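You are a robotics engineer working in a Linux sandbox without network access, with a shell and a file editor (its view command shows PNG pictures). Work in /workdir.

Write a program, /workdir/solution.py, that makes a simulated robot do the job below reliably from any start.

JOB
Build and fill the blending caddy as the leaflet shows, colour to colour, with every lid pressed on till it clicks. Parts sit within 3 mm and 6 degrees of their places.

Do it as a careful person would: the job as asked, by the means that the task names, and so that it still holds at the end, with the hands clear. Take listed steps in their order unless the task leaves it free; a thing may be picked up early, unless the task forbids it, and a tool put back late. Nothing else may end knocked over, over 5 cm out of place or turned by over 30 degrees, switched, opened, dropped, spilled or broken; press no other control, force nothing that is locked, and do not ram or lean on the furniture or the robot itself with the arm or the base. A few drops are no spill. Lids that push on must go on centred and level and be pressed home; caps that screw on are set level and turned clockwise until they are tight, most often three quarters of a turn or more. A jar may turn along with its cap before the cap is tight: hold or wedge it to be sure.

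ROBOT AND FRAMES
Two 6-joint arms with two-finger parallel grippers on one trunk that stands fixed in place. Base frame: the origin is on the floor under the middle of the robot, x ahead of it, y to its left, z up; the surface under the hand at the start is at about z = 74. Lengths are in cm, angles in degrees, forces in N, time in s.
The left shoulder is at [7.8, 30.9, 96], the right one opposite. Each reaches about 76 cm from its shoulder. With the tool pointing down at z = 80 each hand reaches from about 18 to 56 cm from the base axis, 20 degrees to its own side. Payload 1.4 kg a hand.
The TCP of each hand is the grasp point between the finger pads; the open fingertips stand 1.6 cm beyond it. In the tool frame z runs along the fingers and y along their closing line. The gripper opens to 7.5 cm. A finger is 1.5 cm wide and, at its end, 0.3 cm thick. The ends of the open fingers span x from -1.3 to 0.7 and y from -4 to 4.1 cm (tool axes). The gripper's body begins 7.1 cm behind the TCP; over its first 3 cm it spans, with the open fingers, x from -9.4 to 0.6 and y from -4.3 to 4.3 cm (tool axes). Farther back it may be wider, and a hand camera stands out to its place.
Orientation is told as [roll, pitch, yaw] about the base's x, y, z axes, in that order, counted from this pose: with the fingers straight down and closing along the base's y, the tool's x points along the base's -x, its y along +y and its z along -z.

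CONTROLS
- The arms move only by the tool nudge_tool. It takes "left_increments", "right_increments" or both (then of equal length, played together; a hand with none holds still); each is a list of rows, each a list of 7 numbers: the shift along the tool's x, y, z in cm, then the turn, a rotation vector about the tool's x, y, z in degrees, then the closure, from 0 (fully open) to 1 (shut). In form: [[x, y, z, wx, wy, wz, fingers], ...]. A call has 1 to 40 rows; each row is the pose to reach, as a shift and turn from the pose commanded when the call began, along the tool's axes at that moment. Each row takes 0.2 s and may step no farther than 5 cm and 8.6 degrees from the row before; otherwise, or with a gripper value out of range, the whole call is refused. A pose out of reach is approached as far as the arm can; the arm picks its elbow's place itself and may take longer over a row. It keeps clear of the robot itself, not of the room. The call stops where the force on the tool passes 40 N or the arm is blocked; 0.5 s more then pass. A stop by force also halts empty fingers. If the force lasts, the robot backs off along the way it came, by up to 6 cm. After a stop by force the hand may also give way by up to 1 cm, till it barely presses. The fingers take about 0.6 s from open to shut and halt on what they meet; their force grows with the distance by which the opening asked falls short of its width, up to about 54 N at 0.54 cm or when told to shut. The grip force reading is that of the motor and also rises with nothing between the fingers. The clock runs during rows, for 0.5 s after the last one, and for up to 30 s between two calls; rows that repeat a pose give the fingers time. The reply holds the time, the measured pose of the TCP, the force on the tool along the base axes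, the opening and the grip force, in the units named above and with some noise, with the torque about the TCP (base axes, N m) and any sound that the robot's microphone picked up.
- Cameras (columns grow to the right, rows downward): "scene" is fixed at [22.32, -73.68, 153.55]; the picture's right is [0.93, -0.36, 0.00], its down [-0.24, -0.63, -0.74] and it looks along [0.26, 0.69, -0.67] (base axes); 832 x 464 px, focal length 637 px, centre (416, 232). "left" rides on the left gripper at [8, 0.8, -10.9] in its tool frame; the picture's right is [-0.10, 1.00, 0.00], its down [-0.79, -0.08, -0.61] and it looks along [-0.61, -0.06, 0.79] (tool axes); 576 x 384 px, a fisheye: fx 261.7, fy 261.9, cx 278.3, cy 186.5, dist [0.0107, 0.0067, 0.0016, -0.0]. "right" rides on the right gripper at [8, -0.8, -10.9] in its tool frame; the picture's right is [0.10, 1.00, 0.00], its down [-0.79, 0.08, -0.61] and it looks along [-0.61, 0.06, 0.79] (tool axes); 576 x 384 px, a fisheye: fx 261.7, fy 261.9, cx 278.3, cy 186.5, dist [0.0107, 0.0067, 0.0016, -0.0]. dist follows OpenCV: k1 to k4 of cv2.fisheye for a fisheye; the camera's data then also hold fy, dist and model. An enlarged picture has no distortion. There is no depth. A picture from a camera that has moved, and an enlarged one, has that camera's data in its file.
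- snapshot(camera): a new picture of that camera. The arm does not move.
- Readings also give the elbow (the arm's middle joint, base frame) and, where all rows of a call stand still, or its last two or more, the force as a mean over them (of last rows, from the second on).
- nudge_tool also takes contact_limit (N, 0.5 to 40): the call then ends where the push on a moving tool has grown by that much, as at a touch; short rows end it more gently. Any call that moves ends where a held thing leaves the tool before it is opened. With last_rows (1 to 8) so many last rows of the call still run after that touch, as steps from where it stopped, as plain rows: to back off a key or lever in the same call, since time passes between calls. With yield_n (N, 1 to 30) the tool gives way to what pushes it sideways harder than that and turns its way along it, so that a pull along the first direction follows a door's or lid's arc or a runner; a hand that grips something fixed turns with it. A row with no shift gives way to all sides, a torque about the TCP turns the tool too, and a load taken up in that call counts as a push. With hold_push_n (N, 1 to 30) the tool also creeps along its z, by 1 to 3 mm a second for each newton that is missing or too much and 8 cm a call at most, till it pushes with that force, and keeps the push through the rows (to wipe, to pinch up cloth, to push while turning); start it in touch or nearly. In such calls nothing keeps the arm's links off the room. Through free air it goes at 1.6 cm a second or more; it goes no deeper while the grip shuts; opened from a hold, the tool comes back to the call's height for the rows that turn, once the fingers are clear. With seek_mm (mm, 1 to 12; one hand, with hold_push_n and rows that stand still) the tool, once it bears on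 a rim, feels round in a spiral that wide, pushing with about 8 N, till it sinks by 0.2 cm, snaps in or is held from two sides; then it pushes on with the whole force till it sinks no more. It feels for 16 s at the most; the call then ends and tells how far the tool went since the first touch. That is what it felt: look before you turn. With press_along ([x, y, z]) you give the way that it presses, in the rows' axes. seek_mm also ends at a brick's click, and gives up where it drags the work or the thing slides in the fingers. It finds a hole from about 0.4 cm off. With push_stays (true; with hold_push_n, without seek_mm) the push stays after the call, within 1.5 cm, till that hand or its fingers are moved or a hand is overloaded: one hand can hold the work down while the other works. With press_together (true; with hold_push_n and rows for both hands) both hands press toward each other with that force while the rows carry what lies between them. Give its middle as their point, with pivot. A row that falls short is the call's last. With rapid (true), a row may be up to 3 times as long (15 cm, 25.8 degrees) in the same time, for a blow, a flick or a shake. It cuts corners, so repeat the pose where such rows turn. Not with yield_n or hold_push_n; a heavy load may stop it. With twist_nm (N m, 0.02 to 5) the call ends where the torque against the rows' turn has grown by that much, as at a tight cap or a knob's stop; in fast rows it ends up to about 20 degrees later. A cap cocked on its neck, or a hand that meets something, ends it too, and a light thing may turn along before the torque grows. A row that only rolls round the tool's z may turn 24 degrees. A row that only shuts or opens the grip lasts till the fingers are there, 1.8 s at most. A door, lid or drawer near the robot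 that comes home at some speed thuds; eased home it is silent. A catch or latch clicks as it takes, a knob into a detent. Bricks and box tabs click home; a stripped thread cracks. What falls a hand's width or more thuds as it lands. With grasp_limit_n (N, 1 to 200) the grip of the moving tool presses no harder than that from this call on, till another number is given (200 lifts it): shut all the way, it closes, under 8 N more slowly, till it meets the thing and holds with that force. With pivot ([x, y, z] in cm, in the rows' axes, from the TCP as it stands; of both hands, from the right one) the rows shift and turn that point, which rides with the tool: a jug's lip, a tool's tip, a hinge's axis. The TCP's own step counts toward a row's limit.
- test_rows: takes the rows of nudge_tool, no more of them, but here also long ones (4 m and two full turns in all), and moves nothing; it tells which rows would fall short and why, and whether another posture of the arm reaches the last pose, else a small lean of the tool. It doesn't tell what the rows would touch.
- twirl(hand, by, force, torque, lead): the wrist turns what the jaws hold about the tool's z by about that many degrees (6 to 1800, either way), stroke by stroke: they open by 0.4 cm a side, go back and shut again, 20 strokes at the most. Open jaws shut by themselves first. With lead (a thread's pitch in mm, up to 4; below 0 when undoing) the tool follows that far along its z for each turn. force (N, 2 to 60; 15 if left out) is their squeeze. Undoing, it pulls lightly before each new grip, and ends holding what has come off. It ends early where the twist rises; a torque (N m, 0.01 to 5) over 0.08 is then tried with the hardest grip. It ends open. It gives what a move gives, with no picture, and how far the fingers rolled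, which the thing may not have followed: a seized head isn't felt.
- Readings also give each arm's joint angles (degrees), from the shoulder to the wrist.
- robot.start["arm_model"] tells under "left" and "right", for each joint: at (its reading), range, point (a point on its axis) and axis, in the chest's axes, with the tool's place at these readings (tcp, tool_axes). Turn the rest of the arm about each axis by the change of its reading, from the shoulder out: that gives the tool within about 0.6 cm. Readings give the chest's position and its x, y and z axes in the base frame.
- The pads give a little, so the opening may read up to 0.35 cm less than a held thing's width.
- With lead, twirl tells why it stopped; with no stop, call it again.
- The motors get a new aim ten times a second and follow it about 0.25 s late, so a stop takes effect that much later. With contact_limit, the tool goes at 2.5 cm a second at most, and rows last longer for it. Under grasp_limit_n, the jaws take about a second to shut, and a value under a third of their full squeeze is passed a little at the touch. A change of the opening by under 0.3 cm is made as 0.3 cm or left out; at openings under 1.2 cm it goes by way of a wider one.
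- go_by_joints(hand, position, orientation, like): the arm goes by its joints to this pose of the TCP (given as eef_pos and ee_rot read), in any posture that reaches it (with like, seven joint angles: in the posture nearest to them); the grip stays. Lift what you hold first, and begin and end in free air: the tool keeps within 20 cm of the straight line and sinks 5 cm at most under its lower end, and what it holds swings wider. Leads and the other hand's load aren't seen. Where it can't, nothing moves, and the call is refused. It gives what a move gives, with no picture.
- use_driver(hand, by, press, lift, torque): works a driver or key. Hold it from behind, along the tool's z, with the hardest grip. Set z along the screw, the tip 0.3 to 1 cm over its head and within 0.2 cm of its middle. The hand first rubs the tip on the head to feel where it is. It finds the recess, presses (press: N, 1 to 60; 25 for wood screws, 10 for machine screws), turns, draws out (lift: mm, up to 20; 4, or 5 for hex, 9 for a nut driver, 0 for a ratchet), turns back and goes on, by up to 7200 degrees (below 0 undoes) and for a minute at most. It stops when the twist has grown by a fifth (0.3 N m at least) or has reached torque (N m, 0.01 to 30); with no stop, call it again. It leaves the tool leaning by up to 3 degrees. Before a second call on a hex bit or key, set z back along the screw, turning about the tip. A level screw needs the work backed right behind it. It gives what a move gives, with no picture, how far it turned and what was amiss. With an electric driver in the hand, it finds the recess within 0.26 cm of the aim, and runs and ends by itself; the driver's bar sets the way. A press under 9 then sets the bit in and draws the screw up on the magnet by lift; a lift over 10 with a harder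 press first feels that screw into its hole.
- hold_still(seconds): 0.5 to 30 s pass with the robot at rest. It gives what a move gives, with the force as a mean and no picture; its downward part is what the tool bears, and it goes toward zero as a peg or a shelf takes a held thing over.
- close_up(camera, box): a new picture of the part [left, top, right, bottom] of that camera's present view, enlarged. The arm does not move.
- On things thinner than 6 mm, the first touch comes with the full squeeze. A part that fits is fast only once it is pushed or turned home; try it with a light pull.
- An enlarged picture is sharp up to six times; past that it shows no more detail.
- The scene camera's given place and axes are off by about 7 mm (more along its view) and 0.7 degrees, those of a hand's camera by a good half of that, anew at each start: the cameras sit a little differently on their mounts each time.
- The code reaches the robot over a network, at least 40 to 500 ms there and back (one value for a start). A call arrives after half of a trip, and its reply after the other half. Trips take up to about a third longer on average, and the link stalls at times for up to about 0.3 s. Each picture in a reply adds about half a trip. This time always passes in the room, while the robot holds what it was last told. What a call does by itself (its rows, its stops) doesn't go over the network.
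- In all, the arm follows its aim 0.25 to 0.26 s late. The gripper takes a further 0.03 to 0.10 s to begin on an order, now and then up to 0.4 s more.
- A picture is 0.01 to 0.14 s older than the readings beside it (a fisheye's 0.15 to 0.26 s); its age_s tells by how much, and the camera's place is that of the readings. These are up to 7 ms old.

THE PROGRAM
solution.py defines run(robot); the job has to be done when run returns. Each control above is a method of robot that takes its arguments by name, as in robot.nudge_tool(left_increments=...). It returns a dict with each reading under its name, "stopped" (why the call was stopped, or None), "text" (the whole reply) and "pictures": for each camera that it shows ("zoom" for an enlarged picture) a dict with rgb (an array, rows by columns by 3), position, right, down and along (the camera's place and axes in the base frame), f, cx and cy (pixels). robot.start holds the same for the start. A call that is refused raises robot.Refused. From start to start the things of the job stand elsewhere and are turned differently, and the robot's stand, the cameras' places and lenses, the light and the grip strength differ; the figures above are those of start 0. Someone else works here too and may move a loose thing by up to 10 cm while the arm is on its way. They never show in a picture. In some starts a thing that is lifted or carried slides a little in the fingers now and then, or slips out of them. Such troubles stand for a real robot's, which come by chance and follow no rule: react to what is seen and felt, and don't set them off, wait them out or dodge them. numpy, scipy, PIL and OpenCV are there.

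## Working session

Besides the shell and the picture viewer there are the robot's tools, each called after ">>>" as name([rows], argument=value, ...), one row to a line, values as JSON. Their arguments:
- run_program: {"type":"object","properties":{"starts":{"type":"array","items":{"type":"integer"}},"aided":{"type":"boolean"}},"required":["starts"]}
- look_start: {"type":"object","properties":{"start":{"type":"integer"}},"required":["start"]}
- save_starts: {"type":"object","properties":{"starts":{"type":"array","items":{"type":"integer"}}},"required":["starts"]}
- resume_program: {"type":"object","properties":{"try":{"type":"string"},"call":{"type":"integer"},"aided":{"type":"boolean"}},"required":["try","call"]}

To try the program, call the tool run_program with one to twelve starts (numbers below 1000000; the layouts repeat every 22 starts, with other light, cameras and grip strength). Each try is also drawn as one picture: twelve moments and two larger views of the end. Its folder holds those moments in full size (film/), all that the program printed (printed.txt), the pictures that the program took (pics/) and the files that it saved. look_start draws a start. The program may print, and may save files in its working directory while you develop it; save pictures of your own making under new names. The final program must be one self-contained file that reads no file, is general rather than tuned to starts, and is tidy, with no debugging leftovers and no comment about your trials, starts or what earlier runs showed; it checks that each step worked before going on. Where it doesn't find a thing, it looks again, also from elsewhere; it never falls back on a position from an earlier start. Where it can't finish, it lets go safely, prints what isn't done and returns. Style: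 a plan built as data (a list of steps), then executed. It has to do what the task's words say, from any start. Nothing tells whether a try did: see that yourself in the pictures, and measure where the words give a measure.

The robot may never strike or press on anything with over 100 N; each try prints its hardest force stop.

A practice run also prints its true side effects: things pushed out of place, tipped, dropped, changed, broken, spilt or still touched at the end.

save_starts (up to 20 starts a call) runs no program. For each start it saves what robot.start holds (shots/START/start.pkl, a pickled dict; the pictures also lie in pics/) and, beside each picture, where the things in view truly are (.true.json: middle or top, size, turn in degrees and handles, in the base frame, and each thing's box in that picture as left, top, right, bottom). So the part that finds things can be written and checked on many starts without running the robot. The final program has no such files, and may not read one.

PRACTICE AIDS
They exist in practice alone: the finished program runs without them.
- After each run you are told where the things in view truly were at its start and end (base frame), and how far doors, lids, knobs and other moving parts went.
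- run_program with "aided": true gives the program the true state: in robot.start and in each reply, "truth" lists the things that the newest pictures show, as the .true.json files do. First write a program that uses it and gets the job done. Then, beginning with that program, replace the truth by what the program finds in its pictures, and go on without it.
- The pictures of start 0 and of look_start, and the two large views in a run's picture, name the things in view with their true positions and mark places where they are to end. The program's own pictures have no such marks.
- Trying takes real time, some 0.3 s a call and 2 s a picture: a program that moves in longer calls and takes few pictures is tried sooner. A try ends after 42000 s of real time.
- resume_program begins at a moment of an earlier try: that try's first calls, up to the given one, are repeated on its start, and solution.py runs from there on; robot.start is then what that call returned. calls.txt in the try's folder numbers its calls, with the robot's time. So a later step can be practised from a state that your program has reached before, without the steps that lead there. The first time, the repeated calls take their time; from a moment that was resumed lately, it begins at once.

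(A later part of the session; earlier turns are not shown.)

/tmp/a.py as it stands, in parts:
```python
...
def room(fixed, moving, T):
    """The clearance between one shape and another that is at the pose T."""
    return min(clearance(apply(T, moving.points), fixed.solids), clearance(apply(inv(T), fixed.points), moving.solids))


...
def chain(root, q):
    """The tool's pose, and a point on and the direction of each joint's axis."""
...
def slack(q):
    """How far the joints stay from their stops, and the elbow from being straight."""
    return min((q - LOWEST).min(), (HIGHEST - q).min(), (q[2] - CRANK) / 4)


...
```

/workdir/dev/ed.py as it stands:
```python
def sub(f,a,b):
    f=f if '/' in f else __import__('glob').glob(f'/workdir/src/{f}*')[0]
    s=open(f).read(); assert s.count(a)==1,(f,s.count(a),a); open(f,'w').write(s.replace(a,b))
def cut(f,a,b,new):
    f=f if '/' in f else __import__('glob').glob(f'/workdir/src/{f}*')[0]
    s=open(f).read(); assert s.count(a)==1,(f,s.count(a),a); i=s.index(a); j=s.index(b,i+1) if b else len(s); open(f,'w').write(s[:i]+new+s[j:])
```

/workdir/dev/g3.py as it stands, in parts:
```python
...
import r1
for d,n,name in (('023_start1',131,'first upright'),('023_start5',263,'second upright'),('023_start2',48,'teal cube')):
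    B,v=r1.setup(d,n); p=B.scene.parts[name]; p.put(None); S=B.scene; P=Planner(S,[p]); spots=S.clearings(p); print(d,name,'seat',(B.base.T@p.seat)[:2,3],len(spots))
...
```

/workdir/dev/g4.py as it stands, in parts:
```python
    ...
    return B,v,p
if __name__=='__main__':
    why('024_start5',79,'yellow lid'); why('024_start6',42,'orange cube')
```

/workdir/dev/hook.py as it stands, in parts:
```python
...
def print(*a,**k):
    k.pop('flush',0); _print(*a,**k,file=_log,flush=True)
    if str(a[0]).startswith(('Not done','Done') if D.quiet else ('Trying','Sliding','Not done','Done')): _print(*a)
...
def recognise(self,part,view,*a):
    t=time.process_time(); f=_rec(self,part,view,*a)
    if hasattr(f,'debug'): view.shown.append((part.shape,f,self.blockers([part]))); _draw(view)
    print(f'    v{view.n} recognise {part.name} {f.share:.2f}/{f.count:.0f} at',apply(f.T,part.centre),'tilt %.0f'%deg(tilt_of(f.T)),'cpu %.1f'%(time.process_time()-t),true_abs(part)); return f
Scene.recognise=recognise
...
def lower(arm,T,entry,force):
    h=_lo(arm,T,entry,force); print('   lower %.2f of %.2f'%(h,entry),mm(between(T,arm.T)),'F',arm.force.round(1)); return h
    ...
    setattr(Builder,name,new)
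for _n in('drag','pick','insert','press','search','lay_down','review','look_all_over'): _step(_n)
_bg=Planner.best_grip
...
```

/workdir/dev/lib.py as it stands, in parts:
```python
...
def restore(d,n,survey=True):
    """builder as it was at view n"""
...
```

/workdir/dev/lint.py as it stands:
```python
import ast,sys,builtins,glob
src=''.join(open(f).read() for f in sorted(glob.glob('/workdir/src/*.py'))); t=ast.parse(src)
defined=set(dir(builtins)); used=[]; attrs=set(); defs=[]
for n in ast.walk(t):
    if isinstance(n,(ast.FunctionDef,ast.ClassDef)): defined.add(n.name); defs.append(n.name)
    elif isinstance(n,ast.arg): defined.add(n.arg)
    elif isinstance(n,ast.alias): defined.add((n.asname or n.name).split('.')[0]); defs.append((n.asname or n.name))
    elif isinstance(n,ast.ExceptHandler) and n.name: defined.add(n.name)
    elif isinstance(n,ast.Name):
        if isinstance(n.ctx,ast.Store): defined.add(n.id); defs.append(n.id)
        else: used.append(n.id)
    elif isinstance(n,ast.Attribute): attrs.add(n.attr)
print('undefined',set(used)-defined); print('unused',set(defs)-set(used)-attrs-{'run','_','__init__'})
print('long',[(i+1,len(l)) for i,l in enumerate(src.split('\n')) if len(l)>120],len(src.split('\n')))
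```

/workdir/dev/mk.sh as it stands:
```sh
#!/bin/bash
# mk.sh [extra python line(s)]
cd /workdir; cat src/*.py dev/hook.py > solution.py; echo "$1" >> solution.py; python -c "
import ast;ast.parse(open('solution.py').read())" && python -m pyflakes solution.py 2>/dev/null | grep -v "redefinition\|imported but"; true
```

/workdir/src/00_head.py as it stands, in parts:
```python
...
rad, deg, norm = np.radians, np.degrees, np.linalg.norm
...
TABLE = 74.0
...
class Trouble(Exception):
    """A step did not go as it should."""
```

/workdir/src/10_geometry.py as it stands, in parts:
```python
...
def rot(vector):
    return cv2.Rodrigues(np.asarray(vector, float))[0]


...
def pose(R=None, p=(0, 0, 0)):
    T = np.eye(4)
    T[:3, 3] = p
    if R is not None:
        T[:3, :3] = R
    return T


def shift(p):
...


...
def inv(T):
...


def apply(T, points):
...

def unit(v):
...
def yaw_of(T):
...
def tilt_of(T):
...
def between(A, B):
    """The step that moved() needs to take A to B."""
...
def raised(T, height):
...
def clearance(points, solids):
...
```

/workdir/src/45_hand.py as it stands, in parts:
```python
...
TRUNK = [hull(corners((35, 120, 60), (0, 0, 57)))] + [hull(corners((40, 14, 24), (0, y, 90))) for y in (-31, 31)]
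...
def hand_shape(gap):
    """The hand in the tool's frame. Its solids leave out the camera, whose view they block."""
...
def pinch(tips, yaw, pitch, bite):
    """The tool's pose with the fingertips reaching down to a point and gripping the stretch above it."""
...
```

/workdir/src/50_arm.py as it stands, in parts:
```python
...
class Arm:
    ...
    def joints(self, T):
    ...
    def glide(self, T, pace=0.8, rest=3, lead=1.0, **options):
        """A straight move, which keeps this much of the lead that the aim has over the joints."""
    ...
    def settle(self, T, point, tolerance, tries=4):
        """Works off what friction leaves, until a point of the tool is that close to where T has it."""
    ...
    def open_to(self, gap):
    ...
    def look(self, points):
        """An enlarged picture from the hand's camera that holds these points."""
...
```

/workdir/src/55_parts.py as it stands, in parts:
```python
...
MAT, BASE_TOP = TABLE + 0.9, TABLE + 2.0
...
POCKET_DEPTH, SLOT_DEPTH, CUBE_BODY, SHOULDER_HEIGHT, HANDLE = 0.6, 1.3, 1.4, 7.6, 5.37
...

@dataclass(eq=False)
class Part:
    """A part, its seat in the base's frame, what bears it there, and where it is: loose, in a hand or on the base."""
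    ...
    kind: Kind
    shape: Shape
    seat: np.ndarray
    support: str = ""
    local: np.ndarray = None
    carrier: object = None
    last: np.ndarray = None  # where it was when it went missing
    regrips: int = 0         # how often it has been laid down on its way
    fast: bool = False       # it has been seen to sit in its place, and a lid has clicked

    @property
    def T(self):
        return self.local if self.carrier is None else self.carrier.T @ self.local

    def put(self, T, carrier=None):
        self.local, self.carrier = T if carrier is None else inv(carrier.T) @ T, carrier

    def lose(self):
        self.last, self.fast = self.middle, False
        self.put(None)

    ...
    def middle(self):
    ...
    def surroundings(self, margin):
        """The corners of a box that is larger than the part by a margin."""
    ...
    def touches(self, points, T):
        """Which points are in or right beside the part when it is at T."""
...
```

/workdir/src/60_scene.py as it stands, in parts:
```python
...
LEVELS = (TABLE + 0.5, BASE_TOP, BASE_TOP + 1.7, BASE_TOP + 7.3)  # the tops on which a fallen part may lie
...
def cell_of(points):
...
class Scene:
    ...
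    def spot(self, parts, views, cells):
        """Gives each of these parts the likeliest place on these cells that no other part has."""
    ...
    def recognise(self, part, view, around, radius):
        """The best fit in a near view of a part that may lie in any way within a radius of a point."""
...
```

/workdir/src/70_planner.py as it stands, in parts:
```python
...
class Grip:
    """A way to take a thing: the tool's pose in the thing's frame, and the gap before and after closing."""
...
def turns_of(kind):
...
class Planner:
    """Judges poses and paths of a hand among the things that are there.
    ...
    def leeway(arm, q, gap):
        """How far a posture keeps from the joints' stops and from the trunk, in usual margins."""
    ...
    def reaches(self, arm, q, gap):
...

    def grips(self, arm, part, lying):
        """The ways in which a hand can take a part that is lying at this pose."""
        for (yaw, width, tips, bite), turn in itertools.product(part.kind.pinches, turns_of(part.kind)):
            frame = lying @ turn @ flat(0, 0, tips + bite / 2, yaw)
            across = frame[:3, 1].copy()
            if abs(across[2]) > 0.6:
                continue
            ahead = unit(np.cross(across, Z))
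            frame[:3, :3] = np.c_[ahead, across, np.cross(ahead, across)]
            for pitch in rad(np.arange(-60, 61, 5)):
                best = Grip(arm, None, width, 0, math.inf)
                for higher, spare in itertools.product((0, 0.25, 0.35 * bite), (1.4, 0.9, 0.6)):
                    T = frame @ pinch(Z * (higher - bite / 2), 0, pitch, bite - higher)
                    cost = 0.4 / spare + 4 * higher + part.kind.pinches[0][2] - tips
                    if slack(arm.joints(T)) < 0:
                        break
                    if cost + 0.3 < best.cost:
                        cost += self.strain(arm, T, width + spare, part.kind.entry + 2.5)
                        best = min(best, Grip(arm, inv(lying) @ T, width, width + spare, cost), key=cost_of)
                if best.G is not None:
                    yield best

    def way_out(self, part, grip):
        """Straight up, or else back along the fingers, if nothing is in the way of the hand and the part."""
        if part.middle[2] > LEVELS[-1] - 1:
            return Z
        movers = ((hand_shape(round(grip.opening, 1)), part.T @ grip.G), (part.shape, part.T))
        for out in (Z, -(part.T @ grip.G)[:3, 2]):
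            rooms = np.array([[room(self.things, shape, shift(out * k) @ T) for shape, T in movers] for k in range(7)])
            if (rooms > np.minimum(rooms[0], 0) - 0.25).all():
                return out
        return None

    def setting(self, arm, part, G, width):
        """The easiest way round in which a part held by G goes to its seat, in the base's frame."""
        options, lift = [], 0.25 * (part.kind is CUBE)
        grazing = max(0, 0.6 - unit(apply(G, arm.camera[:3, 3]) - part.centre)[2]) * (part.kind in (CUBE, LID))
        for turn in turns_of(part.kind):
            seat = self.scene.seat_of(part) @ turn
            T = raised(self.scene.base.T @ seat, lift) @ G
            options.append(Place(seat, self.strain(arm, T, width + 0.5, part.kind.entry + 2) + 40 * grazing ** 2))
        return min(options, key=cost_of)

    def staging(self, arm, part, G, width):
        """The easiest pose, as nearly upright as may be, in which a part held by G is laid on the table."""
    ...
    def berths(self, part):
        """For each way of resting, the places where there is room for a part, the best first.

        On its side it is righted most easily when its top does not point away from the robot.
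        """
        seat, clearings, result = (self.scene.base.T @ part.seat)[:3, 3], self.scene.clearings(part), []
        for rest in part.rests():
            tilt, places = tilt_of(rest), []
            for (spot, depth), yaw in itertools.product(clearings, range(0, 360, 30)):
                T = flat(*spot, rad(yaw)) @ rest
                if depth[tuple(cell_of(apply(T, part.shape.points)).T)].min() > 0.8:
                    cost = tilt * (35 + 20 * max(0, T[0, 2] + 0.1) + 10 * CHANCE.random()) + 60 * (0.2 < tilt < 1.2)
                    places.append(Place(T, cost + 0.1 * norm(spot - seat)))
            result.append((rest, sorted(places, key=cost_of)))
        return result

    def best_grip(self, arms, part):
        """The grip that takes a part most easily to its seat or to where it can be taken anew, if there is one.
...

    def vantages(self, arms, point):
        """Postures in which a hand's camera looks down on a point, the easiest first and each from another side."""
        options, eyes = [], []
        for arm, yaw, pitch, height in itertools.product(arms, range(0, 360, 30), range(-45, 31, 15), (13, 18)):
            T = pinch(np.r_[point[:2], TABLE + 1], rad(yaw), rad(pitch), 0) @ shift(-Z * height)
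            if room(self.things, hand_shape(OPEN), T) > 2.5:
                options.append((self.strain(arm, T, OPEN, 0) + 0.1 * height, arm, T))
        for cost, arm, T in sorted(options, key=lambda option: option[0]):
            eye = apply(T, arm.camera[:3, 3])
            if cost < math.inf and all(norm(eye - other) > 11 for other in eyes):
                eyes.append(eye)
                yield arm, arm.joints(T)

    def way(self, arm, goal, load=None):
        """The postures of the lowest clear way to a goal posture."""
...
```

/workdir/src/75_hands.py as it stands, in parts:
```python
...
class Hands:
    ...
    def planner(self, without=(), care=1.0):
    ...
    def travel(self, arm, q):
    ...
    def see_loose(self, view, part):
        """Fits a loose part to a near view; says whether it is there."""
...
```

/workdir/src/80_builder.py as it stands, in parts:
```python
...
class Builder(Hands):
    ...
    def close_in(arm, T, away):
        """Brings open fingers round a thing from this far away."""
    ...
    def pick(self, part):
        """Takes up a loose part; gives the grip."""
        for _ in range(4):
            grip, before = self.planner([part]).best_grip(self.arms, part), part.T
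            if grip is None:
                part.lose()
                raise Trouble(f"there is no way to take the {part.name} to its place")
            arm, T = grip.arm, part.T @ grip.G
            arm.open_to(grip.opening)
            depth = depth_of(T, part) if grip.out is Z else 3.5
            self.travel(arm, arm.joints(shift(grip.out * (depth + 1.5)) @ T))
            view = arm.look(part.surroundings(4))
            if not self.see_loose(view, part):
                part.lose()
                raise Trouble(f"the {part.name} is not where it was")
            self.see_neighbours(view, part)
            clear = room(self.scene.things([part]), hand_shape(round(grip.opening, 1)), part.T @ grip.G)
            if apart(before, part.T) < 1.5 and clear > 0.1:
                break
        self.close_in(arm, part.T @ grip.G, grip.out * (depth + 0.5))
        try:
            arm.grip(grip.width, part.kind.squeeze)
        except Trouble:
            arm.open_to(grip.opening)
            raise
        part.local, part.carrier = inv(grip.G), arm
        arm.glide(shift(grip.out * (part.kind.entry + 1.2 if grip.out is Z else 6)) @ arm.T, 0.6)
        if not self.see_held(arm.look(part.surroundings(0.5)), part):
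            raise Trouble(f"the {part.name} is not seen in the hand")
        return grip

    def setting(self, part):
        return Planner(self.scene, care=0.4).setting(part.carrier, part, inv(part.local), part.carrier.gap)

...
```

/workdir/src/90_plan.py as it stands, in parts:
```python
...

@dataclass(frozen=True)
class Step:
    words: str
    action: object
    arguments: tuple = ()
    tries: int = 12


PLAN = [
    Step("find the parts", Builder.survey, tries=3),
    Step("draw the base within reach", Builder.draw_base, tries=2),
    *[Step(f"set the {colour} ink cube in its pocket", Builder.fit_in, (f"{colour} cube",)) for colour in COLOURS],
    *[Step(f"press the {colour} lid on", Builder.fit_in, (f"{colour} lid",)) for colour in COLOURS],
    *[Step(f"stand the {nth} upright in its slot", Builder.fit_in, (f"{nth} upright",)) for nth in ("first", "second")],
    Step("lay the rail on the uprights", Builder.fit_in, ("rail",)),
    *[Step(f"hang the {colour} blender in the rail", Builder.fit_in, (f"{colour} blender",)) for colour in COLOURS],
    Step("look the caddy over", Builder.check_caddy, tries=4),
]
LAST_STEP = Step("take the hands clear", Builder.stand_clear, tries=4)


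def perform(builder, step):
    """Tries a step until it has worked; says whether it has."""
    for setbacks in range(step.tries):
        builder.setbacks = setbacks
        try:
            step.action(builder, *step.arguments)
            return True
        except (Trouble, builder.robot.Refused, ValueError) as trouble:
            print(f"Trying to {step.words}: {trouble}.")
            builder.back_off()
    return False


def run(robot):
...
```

View /workdir/dev/t.png

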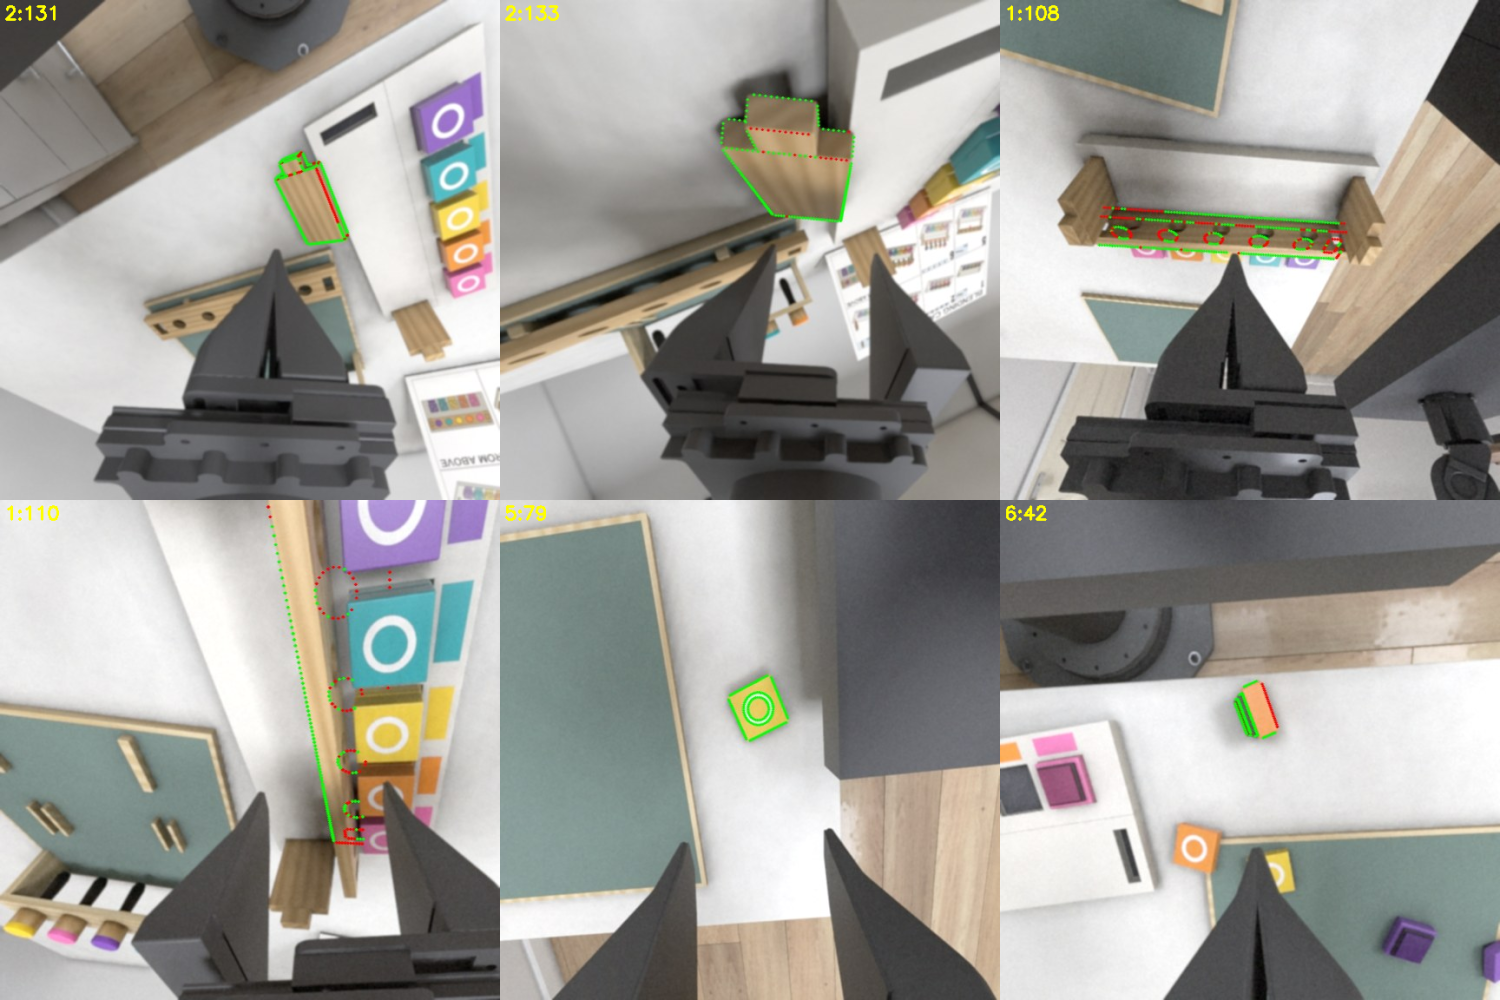

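```bash
cd /workdir/dev; cat > e30.py <<'E'
from ed import *
cut('55','@dataclass(frozen=True)\nclass Kind:','@dataclass(eq=False)\nclass Part:','''@dataclass(frozen=True)
class Pinch:
    """A place to grip a part: the middle of the stretch that is gripped, and the line along which the fingers close."""
    middle: np.ndarray
    across: np.ndarray
    width: float
    bite: float
    cost: float = 0.0


@dataclass(frozen=True, eq=False)
class Kind:
    """How a sort of part is handled."""
    turns: int      # the number of ways round that it fits
    entry: float    # the height above its place at which it first meets the caddy
    foot: float     # the height of its foot where it is laid out
    pinches: tuple
    squeeze: float  # newtons
    rests: tuple    # for each way that it can be put on the table: its turn from upright, in degrees about x and y


ANY_FACE = ((0, 0), (0, 90), (0, 180))
BOARD_PINCHES = tuple(Pinch(Z * height, across, width, 2.0, 6.4 - height) for height in (6.4, 3.8, 1.3)
                      for across, width in ((X, 0.98), (Y, 4.39)))
CUBE = Kind(4, POCKET_DEPTH, MAT, (Pinch(Z * 1.0, Y, 3.3, 0.8), Pinch(Z * 1.04, Z, 2.08, 0.8, 10)), 25, ANY_FACE)
LID = Kind(4, 0.68, MAT, (Pinch(Z * 0.67, Y, 3.3, 0.9), Pinch(Z * 0.55 + Y, Z, 1.1, 0.9, 10)), 25, ANY_FACE)
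UPRIGHT = Kind(2, SLOT_DEPTH, MAT, BOARD_PINCHES, 35, ((0, 0), (0, 90), (90, 0)))
RAIL = Kind(2, 1.2, MAT + 0.8, (Pinch(Z * 0.5, Y, 4.19, 1.2), Pinch(Z * 0.5 + Y * 1.5, Z, 1.0, 1.2, 10)), 45,
            ((0, 0), (45, 0), (90, 0)))
BLENDER = Kind(16, HANDLE, MAT + 1.4, (Pinch(Z * 6.55, Y, 2.6, 1.6), Pinch(Z * 1.8, Y, 1.35, 1.2, 4.5)), 20,
               ((0, 82), (0, 55), (0, 180)))


''')
sub('55','''    fast: bool = False       # it has been seen to sit in its place, and a lid has clicked
''','''    fast: bool = False       # it has been seen to sit in its place, and a lid has clicked
    fumbles: list = field(default_factory=list)  # poses of the tool at which a hand did not get hold of it
''')
cut('70','    def grips(self, arm, part, lying):','    def setting(self','''    def grips(self, arm, part, lying):
        """The ways in which a hand can take a part that is lying at this pose."""
        for hold, turn in itertools.product(part.kind.pinches, turns_of(part.kind)):
            across = (lying @ turn)[:3, :3] @ hold.across
            if abs(across[2]) > 0.6:
                continue
            for side in (1, -1)[:1 + int(hold.across[2])]:
                ahead = unit(np.cross(across * side, Z))
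                frame = pose(np.c_[ahead, across * side, np.cross(ahead, across * side)], apply(lying @ turn, hold.middle))
                for pitch in rad(np.arange(-60, 61, 5)):
                    grip = self.grip_at(arm, part, hold, frame, pitch)
                    if grip.cost < math.inf:
                        yield replace(grip, G=inv(lying) @ grip.G)

    def grip_at(self, arm, part, hold, frame, pitch):
        """The best depth and opening for one pinch and one lean of the hand; its G is the pose in the room."""
        best = Grip(arm, None, hold.width, 0, math.inf)
        for higher, spare in itertools.product((0, 0.25, 0.35 * hold.bite), (1.4, 0.9, 0.6)):
            T, opening = frame @ pinch(Z * (higher - hold.bite / 2), 0, pitch, hold.bite - higher), hold.width + spare
            if slack(arm.joints(T)) < 0:
                break
            cost = hold.cost + 0.4 / spare + 4 * higher
            cost += sum(40 * math.exp(-norm(between(T, U) * (0.5, 0.5, 3, 2, 2, 2))) for U in part.fumbles)
            if cost + 0.3 < best.cost:
                strain = self.strain(arm, T, opening, part.kind.entry + 2.5)
                cost += strain if strain < math.inf else 15 + self.strain(arm, T, opening, 0)
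                best = min(best, Grip(arm, T, hold.width, opening, cost), key=cost_of)
        return best

    def way_out(self, part, grip):
        """Straight up, or else back along the fingers, if the hand and the part can leave that way."""
        T, gap = part.T @ grip.G, round(grip.opening, 1)
        hanging = part.kind is BLENDER and tilt_of(part.T) < 0.5
        movers = ((hand_shape(gap), T), (part.shape, part.T))
        for out, length in ((Z, part.kind.entry + 2.5), (-T[:3, 2], 6))[:1 if hanging else 2]:
            rooms = np.array([[room(self.things, shape, shift(out * k) @ U) for shape, U in movers] for k in range(7)])
            free = part.middle[2] > LEVELS[-1] - 1 or (rooms > np.minimum(rooms[0], 0) - 0.25).all()
            if free and self.reaches(grip.arm, grip.arm.joints(shift(out * length) @ T), gap):
                return out
        return None

''')
sub('70','''            tilt, places = tilt_of(rest), []
''','''            tilt, places = tilt_of(rest), []
            rolls = part.kind is BLENDER and tilt < 1.2
''')
sub('70','+ 60 * (0.2 < tilt < 1.2)','+ 60 * rolls')
sub('80','''        self.close_in(arm, part.T @ grip.G, grip.out * (depth + 0.5))
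        try:
            arm.grip(grip.width, part.kind.squeeze)
        except Trouble:
            arm.open_to(grip.opening)
            raise
''','''        try:
            self.close_in(arm, part.T @ grip.G, grip.out * (depth + 0.5))
            arm.grip(grip.width, part.kind.squeeze)
        except Trouble:
            part.fumbles.append(part.T @ grip.G)
            arm.open_to(grip.opening)
            arm.glide(shift(grip.out * depth) @ arm.T, lead=0)
            raise
''')
E
python e30.py; cat > g5.py <<'E'
from lib import *
def go(d,n,name,fumble=0):
    B,v=restore(d,n); p=B.scene.parts[name]; p.put(None); t=time.time(); f=B.scene.recognise(p,v,v.eye+v.T[:3,2]*20,25); p.put(f.T); print(d,n,name,'%.2f/%.0f'%(f.share,f.count),p.middle,'tilt %.0f'%deg(tilt_of(p.T)),'%.1fs'%(time.time()-t))
    for k in range(fumble+1):
        t=time.time(); P=Planner(B.scene,[p]); g=P.best_grip(B.arms,p)
        if g is None: print('  none'); return
        T=p.T@g.G; s=P.staging(g.arm,p,g.G,g.width)
        print('  ',g.arm.side,'direct' if g.direct else 'regrip','w',g.width,'cost %.1f'%g.cost,'at',T[:3,3],'z',T[:3,2],'out',g.out,'stage %.1f'%s.cost,None if s.T is None else (s.T[:3,3],round(deg(tilt_of(s.T)))),'%.1fs'%(time.time()-t)); p.fumbles.append(T)
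if __name__=='__main__':
    go('024_start5',79,'yellow lid'); go('024_start6',42,'orange cube'); go('024_start2',133,'second upright',5)
    for n in (107,108,109,110): go('024_start1',n,'rail')
E
python g5.py
```

```text
024_start5 79 yellow lid 1.00/176 [19.348 39.67  74.512] tilt 2 0.2s
  none
024_start6 42 orange cube 0.99/179 [22.431 32.635 76.11 ] tilt 90 1.5s
   left regrip w 2.08 cost 15.7 at [23.391 32.578 77.569] z [-0.614 -0.191 -0.766] out [0. 0. 1.] stage 61.4 (array([42.35 , 22.606, 75.57 ]), 90) 3.8s
024_start2 133 second upright 0.98/65 [57.095 -9.964 78.179] tilt 88 3.9s
   right regrip w 0.98 cost 7.1 at [54.391 -9.853 78.811] z [ 0.422 -0.039 -0.906] out [0. 0. 1.] stage 61.1 (array([39.9  , 10.709, 76.195]), 90) 2.6s
   right regrip w 0.98 cost 15.1 at [54.322 -9.832 79.512] z [ 0.341 -0.038 -0.939] out [0. 0. 1.] stage 58.9 (array([ 35.9  , -21.291,  76.195]), 90) 2.8s
   left regrip w 0.98 cost 26.1 at [54.171 -9.851 78.612] z [ 0.765 -0.044 -0.643] out [0. 0. 1.] stage 62.2 (array([33.291, -8.1  , 76.195]), 90) 2.7s
   left regrip w 0.98 cost 36.4 at [53.904 -9.823 79.312] z [ 0.765 -0.044 -0.643] out [0. 0. 1.] stage 62.1 (array([ 31.9  , -18.709,  76.195]), 90) 2.8s
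   right regrip w 0.98 cost 57.5 at [54.338 -9.845 79.061] z [ 0.422 -0.039 -0.906] out [0. 0. 1.] stage 58.6 (array([ 35.9  , -21.291,  76.195]), 90) 3.3s
   right regrip w 0.98 cost 72.4 at [54.168 -9.827 79.496] z [ 0.499 -0.041 -0.866] out [0. 0. 1.] stage 62.4 (array([ 30.   , -21.8  ,  76.195]), 90) 3.4s
024_start1 107 rail 0.96/174 [40.453  9.715 78.058] tilt 96 4.8s
   left regrip w 1.0 cost 10.7 at [40.378  9.466 80.596] z [ 0.083  0.1   -0.992] out [0. 0. 1.] stage 37.4 (array([38.   , 22.354, 75.481]), 45) 4.2s
024_start1 108 rail 0.66/229 [38.434  7.48  79.953] tilt 27 6.6s
   left direct w 4.19 cost 1.8 at [38.484  7.937 80.842] z [ 0.001 -0.457 -0.89 ] out [0. 0. 1.] stage 4.5 (array([38., 22., 74.]), 0) 0.8s
024_start1 109 rail 0.92/172 [38.339  9.373 78.069] tilt 91 3.8s
   right regrip w 1.0 cost 11.7 at [38.075  9.422 80.694] z [ 0.343 -0.008 -0.939] out [0. 0. 1.] stage 36.3 (array([50.   , 21.646, 75.481]), 45) 3.3s
024_start1 110 rail 0.86/174 [38.48   9.316 78.452] tilt 89 5.3s
   left regrip w 1.0 cost 10.5 at [38.555  9.371 80.951] z [ 0.001 -0.021 -1.   ] out [0. 0. 1.] stage 36.9 (array([46.   , 22.354, 75.481]), 45) 3.1s
```

```bash
cd /workdir/dev; cat > e31.py <<'E'
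from ed import *
cut('55','ANY_FACE = ','@dataclass(eq=False)\nclass Part:','''def flatwise(height):
    """Pinches of top and foot, for a part that stands on its edge."""
    return [Pinch(np.array((0, 1.2, height / 2)), across, height, 0.9, 10) for across in (Z, -Z)]


ANY_FACE = ((0, 0), (0, 90), (0, 180))
BOARD_PINCHES = [Pinch(Z * height, across, width, 2.0, 6.4 - height) for height in (6.4, 3.8, 1.3)
                 for across, width in ((X, 0.98), (Y, 4.39))]
CUBE = Kind(4, POCKET_DEPTH, MAT, [Pinch(Z * 1.0, Y, 3.3, 0.8), *flatwise(2.05)], 25, ANY_FACE)
LID = Kind(4, 0.68, MAT, [Pinch(Z * 0.67, Y, 3.3, 0.9), *flatwise(1.1)], 25, ANY_FACE)
UPRIGHT = Kind(2, SLOT_DEPTH, MAT, BOARD_PINCHES, 35, ((0, 0), (0, 90), (90, 0)))
RAIL = Kind(2, 1.2, MAT + 0.8, [Pinch(Z * 0.5, Y, 4.19, 1.2), *flatwise(1.0)], 45, ((0, 0), (45, 0), (90, 0)))
BLENDER = Kind(16, HANDLE, MAT + 1.4, [Pinch(Z * 6.55, Y, 2.6, 1.6), Pinch(Z * 1.8, Y, 1.35, 1.2, 4.5)], 20,
               ((0, 82), (0, 55), (0, 180)))


''')
sub('55','    pinches: tuple\n','    pinches: list\n')
cut('70','            for side in (1, -1)[','    def grip_at','''            ahead = unit(np.cross(across, Z))
            frame = pose(np.c_[ahead, across, np.cross(ahead, across)], apply(lying @ turn, hold.middle))
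            for pitch in rad(np.arange(-60, 61, 5)):
                grip = self.grip_at(arm, part, hold, frame, pitch)
                if grip.cost < math.inf:
                    yield replace(grip, G=inv(lying) @ grip.G)

''')
E
python e31.py; cat > g6.py <<'E'
from lib import *
B,v=restore('024_start5',79); p=B.scene.parts['yellow lid']; p.put(None); f=B.scene.recognise(p,v,v.eye+v.T[:3,2]*20,25); p.put(f.T)
P=Planner(B.scene,[p]); G=sorted([g for a in B.arms for g in P.grips(a,p,p.T)],key=cost_of); print(len(G))
for g in G[:6]:
    T=p.T@g.G; q=g.arm.joints(shift(-T[:3,2]*6)@T)
    print(g.cost,T[:3,2],P.way_out(p,g),P.staging(g.arm,p,g.G,g.width).cost,deg(q),P.leeway(g.arm,q,4.5))
a=B.arms[0]
for pitch in range(-60,61,15):
  for yaw in (0,90,180,270):
    T=p.T@pinch(Z*.22,rad(yaw),rad(pitch),.9); q=a.joints(T); h=hand_shape(4.2)
    print(pitch,yaw,T[:3,2].round(2),'slack %.0f trunk %.1f ground %.2f'%(deg(slack(q)),clearance(apply(chain(a.root,q)[0],h.points),TRUNK),room(P.ground,h,T)))
print([(T[:3,3],deg(yaw_of(T)),s.points.max(0)) for s,T in B.scene.trays])
E
python g6.py
```

```text
0
-60 0 [-0.31  0.82 -0.48] slack -21 trunk -3.1 ground -2.54
-60 90 [-0.82 -0.29 -0.49] slack -59 trunk 0.6 ground -2.35
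-60 180 [ 0.29 -0.8  -0.52] slack -36 trunk -5.1 ground -1.72
-60 270 [ 0.8   0.31 -0.51] slack -122 trunk -14.0 ground -1.98
-45 0 [-0.26  0.68 -0.69] slack 2 trunk -3.1 ground 0.15
-45 90 [-0.68 -0.23 -0.7 ] slack -56 trunk -1.3 ground 0.12
-45 180 [ 0.23 -0.65 -0.73] slack -21 trunk -5.0 ground 0.16
-45 270 [ 0.65  0.26 -0.72] slack -34 trunk -11.1 ground 0.12
-30 0 [-0.19  0.49 -0.85] slack 15 trunk -2.9 ground 0.14
-30 90 [-0.49 -0.15 -0.86] slack -53 trunk -3.3 ground 0.11
-30 180 [ 0.15 -0.45 -0.88] slack -5 trunk -4.5 ground 0.16
-30 270 [ 0.45  0.19 -0.87] slack -3 trunk -7.2 ground 0.12
-15 0 [-0.11  0.26 -0.96] slack 15 trunk -3.5 ground 0.14
-15 90 [-0.26 -0.07 -0.96] slack -49 trunk -5.3 ground 0.11
-15 180 [ 0.07 -0.22 -0.97] slack 12 trunk -3.4 ground 0.17
-15 270 [ 0.22  0.11 -0.97] slack 11 trunk -5.2 ground 0.12
0 0 [-0.02  0.02 -1.  ] slack 19 trunk -4.8 ground 0.14
0 90 [-0.02  0.02 -1.  ] slack -43 trunk -6.2 ground 0.11
0 180 [-0.02  0.02 -1.  ] slack 14 trunk -3.1 ground 0.14
0 270 [-0.02  0.02 -1.  ] slack 25 trunk -4.2 ground 0.11
15 0 [ 0.07 -0.22 -0.97] slack 27 trunk -5.5 ground 0.17
15 90 [ 0.22  0.11 -0.97] slack -33 trunk -8.2 ground 0.12
15 180 [-0.11  0.26 -0.96] slack 17 trunk -3.1 ground 0.14
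15 270 [-0.26 -0.07 -0.96] slack 30 trunk -3.1 ground 0.11
30 0 [ 0.15 -0.45 -0.88] slack 31 trunk -6.2 ground 0.16
30 90 [ 0.45  0.19 -0.87] slack -91 trunk -10.1 ground 0.12
30 180 [-0.19  0.49 -0.85] slack 23 trunk -3.1 ground 0.14
30 270 [-0.49 -0.15 -0.86] slack 27 trunk -1.9 ground 0.11
45 0 [ 0.23 -0.65 -0.73] slack 28 trunk -6.5 ground -0.94
45 90 [ 0.65  0.26 -0.72] slack -12 trunk -11.9 ground -1.18
45 180 [-0.26  0.68 -0.69] slack 32 trunk -2.6 ground -1.57
45 270 [-0.68 -0.23 -0.7 ] slack 23 trunk 0.9 ground -1.46
60 0 [ 0.29 -0.8  -0.52] slack 25 trunk -6.5 ground -3.80
60 90 [ 0.8   0.31 -0.51] slack 7 trunk -13.6 ground -4.02
60 180 [-0.31  0.82 -0.48] slack 29 trunk -1.8 ground -4.37
60 270 [-0.82 -0.29 -0.49] slack 10 trunk 0.9 ground -4.28
[(array([37.417, 41.059, 74.9  ]), np.float64(1.5481576919555664), array([12.053, 12.64 ,  0.   ])), (array([ 41.632, -21.471,  74.9  ]), np.float64(75.96376037597656), array([12.639,  8.576,  0.   ]))]
```

```bash
cd /workdir/dev; cat > e32.py <<'E'
from ed import *
sub('70','''    def vantages(self, arms, point):''','''    def pull(self, arms, part):
        """For a part that is hard to grip: an arm, a pose of its shut fingers on the part, and a pull to a freer spot."""
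        below, line = self.scene.below(part), part.middle + np.outer(np.arange(0, 5, 0.05), Z)
        top = line[part.touches(line, part.T)][-1] - 0.25 * Z
        least, pulls = min(0, room(below, part.shape, part.T)) - 0.1, []
        for length, bearing in itertools.product((2.5, 5), range(0, 360, 40)):
            pull = rot(Z * rad(bearing)) @ X * length
            free = all(room(below, part.shape, shift(pull * t) @ part.T) > least for t in (0.25, 0.5, 0.75, 1))
            if free and top[2] < TABLE + 6 and self.scene.table[tuple(cell_of(top + 1.5 * pull))]:
                costs = sorted(grip.cost for arm in arms for grip in self.grips(arm, part, shift(pull) @ part.T))
                pulls += [(sum(costs[:5]) + 50 * max(0, 5 - len(costs)), pull)] if costs else []
        for _, pull in sorted(pulls, key=lambda option: option[0]):
            options = []
            for arm, yaw, pitch in itertools.product(arms, range(0, 360, 20), range(-60, 61, 10)):
                T = pinch(top + 0.6 * unit(pull), rad(yaw), rad(pitch), 0)
                options.append((self.strain(arm, T, 0, 0.8) + self.strain(arm, shift(pull) @ T, 0, 2), arm, T))
            cost, arm, T = min(options, key=lambda option: option[0])
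            if cost < math.inf:
                return arm, T, pull
        raise Trouble(f"there is no way to take the {part.name}")

    def vantages(self, arms, point):''')
sub('80','''            if grip is None:
                part.lose()
                raise Trouble(f"there is no way to take the {part.name} to its place")
''','''            if grip is None or len(part.fumbles) > 2:
                self.draw_out(part)
                raise Trouble(f"the {part.name} lay where it could not be gripped")
''')
sub('80','''    def setting(self, part):''','''    def draw_out(self, part):
        """Has a part looked for anew; if that has not helped before, first slides it away under the fingertips."""
        try:
            if self.setbacks % 2:
                arm, T, pull = self.planner([part], 0.5).pull(self.arms, part)
                G = inv(part.T) @ T
                arm.open_to(0)
                self.travel(arm, arm.joints(shift(pull + 2.5 * Z) @ T))
                if self.see_loose(arm.look(part.surroundings(4)), part):
                    arm.glide(raised(part.T @ G, 0.7))
                    arm.settle(raised(part.T @ G, 0.7), 1.6 * Z, 0.15)
                    self.lower(arm, part.T @ G, 0, 2.5)
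                    arm.glide(shift(pull) @ arm.T, 0.4)
                    arm.glide(raised(arm.T, 2), lead=0)
        finally:
            part.lose()

    def setting(self, part):''')
sub('55','''        self.last, self.fast = self.middle, False
''','''        self.last, self.fast, self.fumbles = self.middle, False, self.fumbles[-2:]
''')
E
python e32.py; cat > g6.py <<'E'
from lib import *
for d,n,name,c in (('024_start5',79,'yellow lid',(19,39,0)),('024_start6',42,'orange cube',(22,32,0)),('024_start2',133,'second upright',(33,-8,0)),('024_start1',107,'rail',(39,9,0))):
    B,v=restore(d,n); p=B.scene.parts[name]; p.put(None); f=B.scene.recognise(p,v,np.array(c),8); p.put(f.T); print(name,f.share,p.middle,deg(tilt_of(p.T)))
    t=time.time()
    try: a,T,pull=Planner(B.scene,[p],0.5).pull(B.arms,p); print('  ',a.side,T[:3,3],T[:3,2],T[:3,0],pull,deg(a.joints(T)))
    except Trouble as e: print(e)
    print('  %.1fs'%(time.time()-t))
    if 'upright' in name:
      for k in range(3):
        g=Planner(B.scene,[p]).best_grip(B.arms,p); T=p.T@g.G; print('  ',g.arm.side,g.width,g.cost,T[:3,3],T[:3,2]); p.fumbles.append(T)
E
python g6.py
```

```text
yellow lid 1.0 [19.348 39.67  74.512] 1.7513591208721309
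   left [20.011 40.057 76.703] [-0.321  0.117 -0.94 ] [-0.883  0.321  0.342] [0.868 4.924 0.   ] [ 14.737  25.809 137.335  32.459 -11.579  34.954]
  11.7s
orange cube 0.992748592628373 [22.431 32.635 76.11 ] 90.02560292469612
   left [23.424 33.173 79.239] [-0.321 -0.557 -0.766] [-0.383 -0.663  0.643] [ 3.83  -3.214  0.   ] [ 33.193  40.809 119.309  59.131  18.07  -21.226]
  26.0s
second upright 0.5521569134728089 [38.27  -4.139 78.388] 15.912241315896885
there is no way to take the second upright
  0.0s
   right 0.98 0.7003370852607653 [39.03  -3.951 81.485] [-0.064  0.082 -0.995]
   left 0.98 1.8968305288807437 [38.996 -3.985 81.535] [-0.133  0.027 -0.991]
   right 0.98 3.273774154317352 [38.348 -4.157 78.985] [-0.064  0.082 -0.995]
rail 0.9560439560439561 [40.453  9.715 78.058] 95.5401762188622
there is no way to take the rail
  0.1s
```

```bash
cd /workdir/dev; cat > e33.py <<'E'
from ed import *
sub('55','''        self.last, self.fast, self.fumbles = self.middle, False, self.fumbles[-2:]
''','''        self.last, self.fast = self.middle, False
''')
sub('80','''        """Has a part looked for anew; if that has not helped before, first slides it away under the fingertips."""
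        try:
            if self.setbacks % 2:
''','''        """Has a part looked for anew; where looking does not help, first slides it away under the fingertips."""
        fumbled, part.fumbles = part.fumbles, []
        try:
            if fumbled or self.setbacks % 2:
''')
sub('80','''        part.local, part.carrier = inv(grip.G), arm
''','''        part.local, part.carrier, part.fumbles = inv(grip.G), arm, []
''')
E
python e33.py; sed -i "s/('024_start2',133/('024_start2',131/; s/('024_start5',79,'yellow lid',(19,39,0)),('024_start6',42,'orange cube',(22,32,0)),//" g6.py; python g6.py; sed -i "s/for _n in('drag',/for _n in('draw_out','drag',/" hook.py; python lint.py
```

```text
second upright 0.8456971146830318 [32.853 -7.327 75.743] 87.98972745958048
   right [32.995 -7.885 77.943] [ 0.  0. -1.] [-0.766 -0.643  0.   ] [ 0.868 -4.924  0.   ] [38.057 39.456 99.055 42.562  0.613  1.506]
  27.9s
   right 4.39 15.094771421737988 [34.672 -7.831 76.719] [ 0.756  0.344 -0.557]
   right 4.39 45.68229203057097 [34.732 -7.861 76.775] [ 0.696  0.374 -0.613]
   right 4.39 9.23632531488441 [30.573 -8.141 77.038] [-0.274  0.473 -0.838]
rail 0.9560439560439561 [40.453  9.715 78.058] 95.5401762188622
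there is no way to take the rail
  0.1s
undefined set()
unused set()
long [(1409, 122)] 2085
```

```bash
cd /workdir/dev; python - <<'E'
from ed import *
sub('70','''"""For a part that is hard to grip: an arm, a pose of its shut fingers on the part, and a pull to a freer spot."""''','''"""For a part that is hard to grip: an arm, a pose of its shut fingers on it, and a pull to a freer spot."""''')
E
python lint.py; cd ..; dev/mk.sh "D.drop=0.22; D.quiet=True; D.seed=2"
```

```text
undefined set()
unused set()
long [] 2085
```

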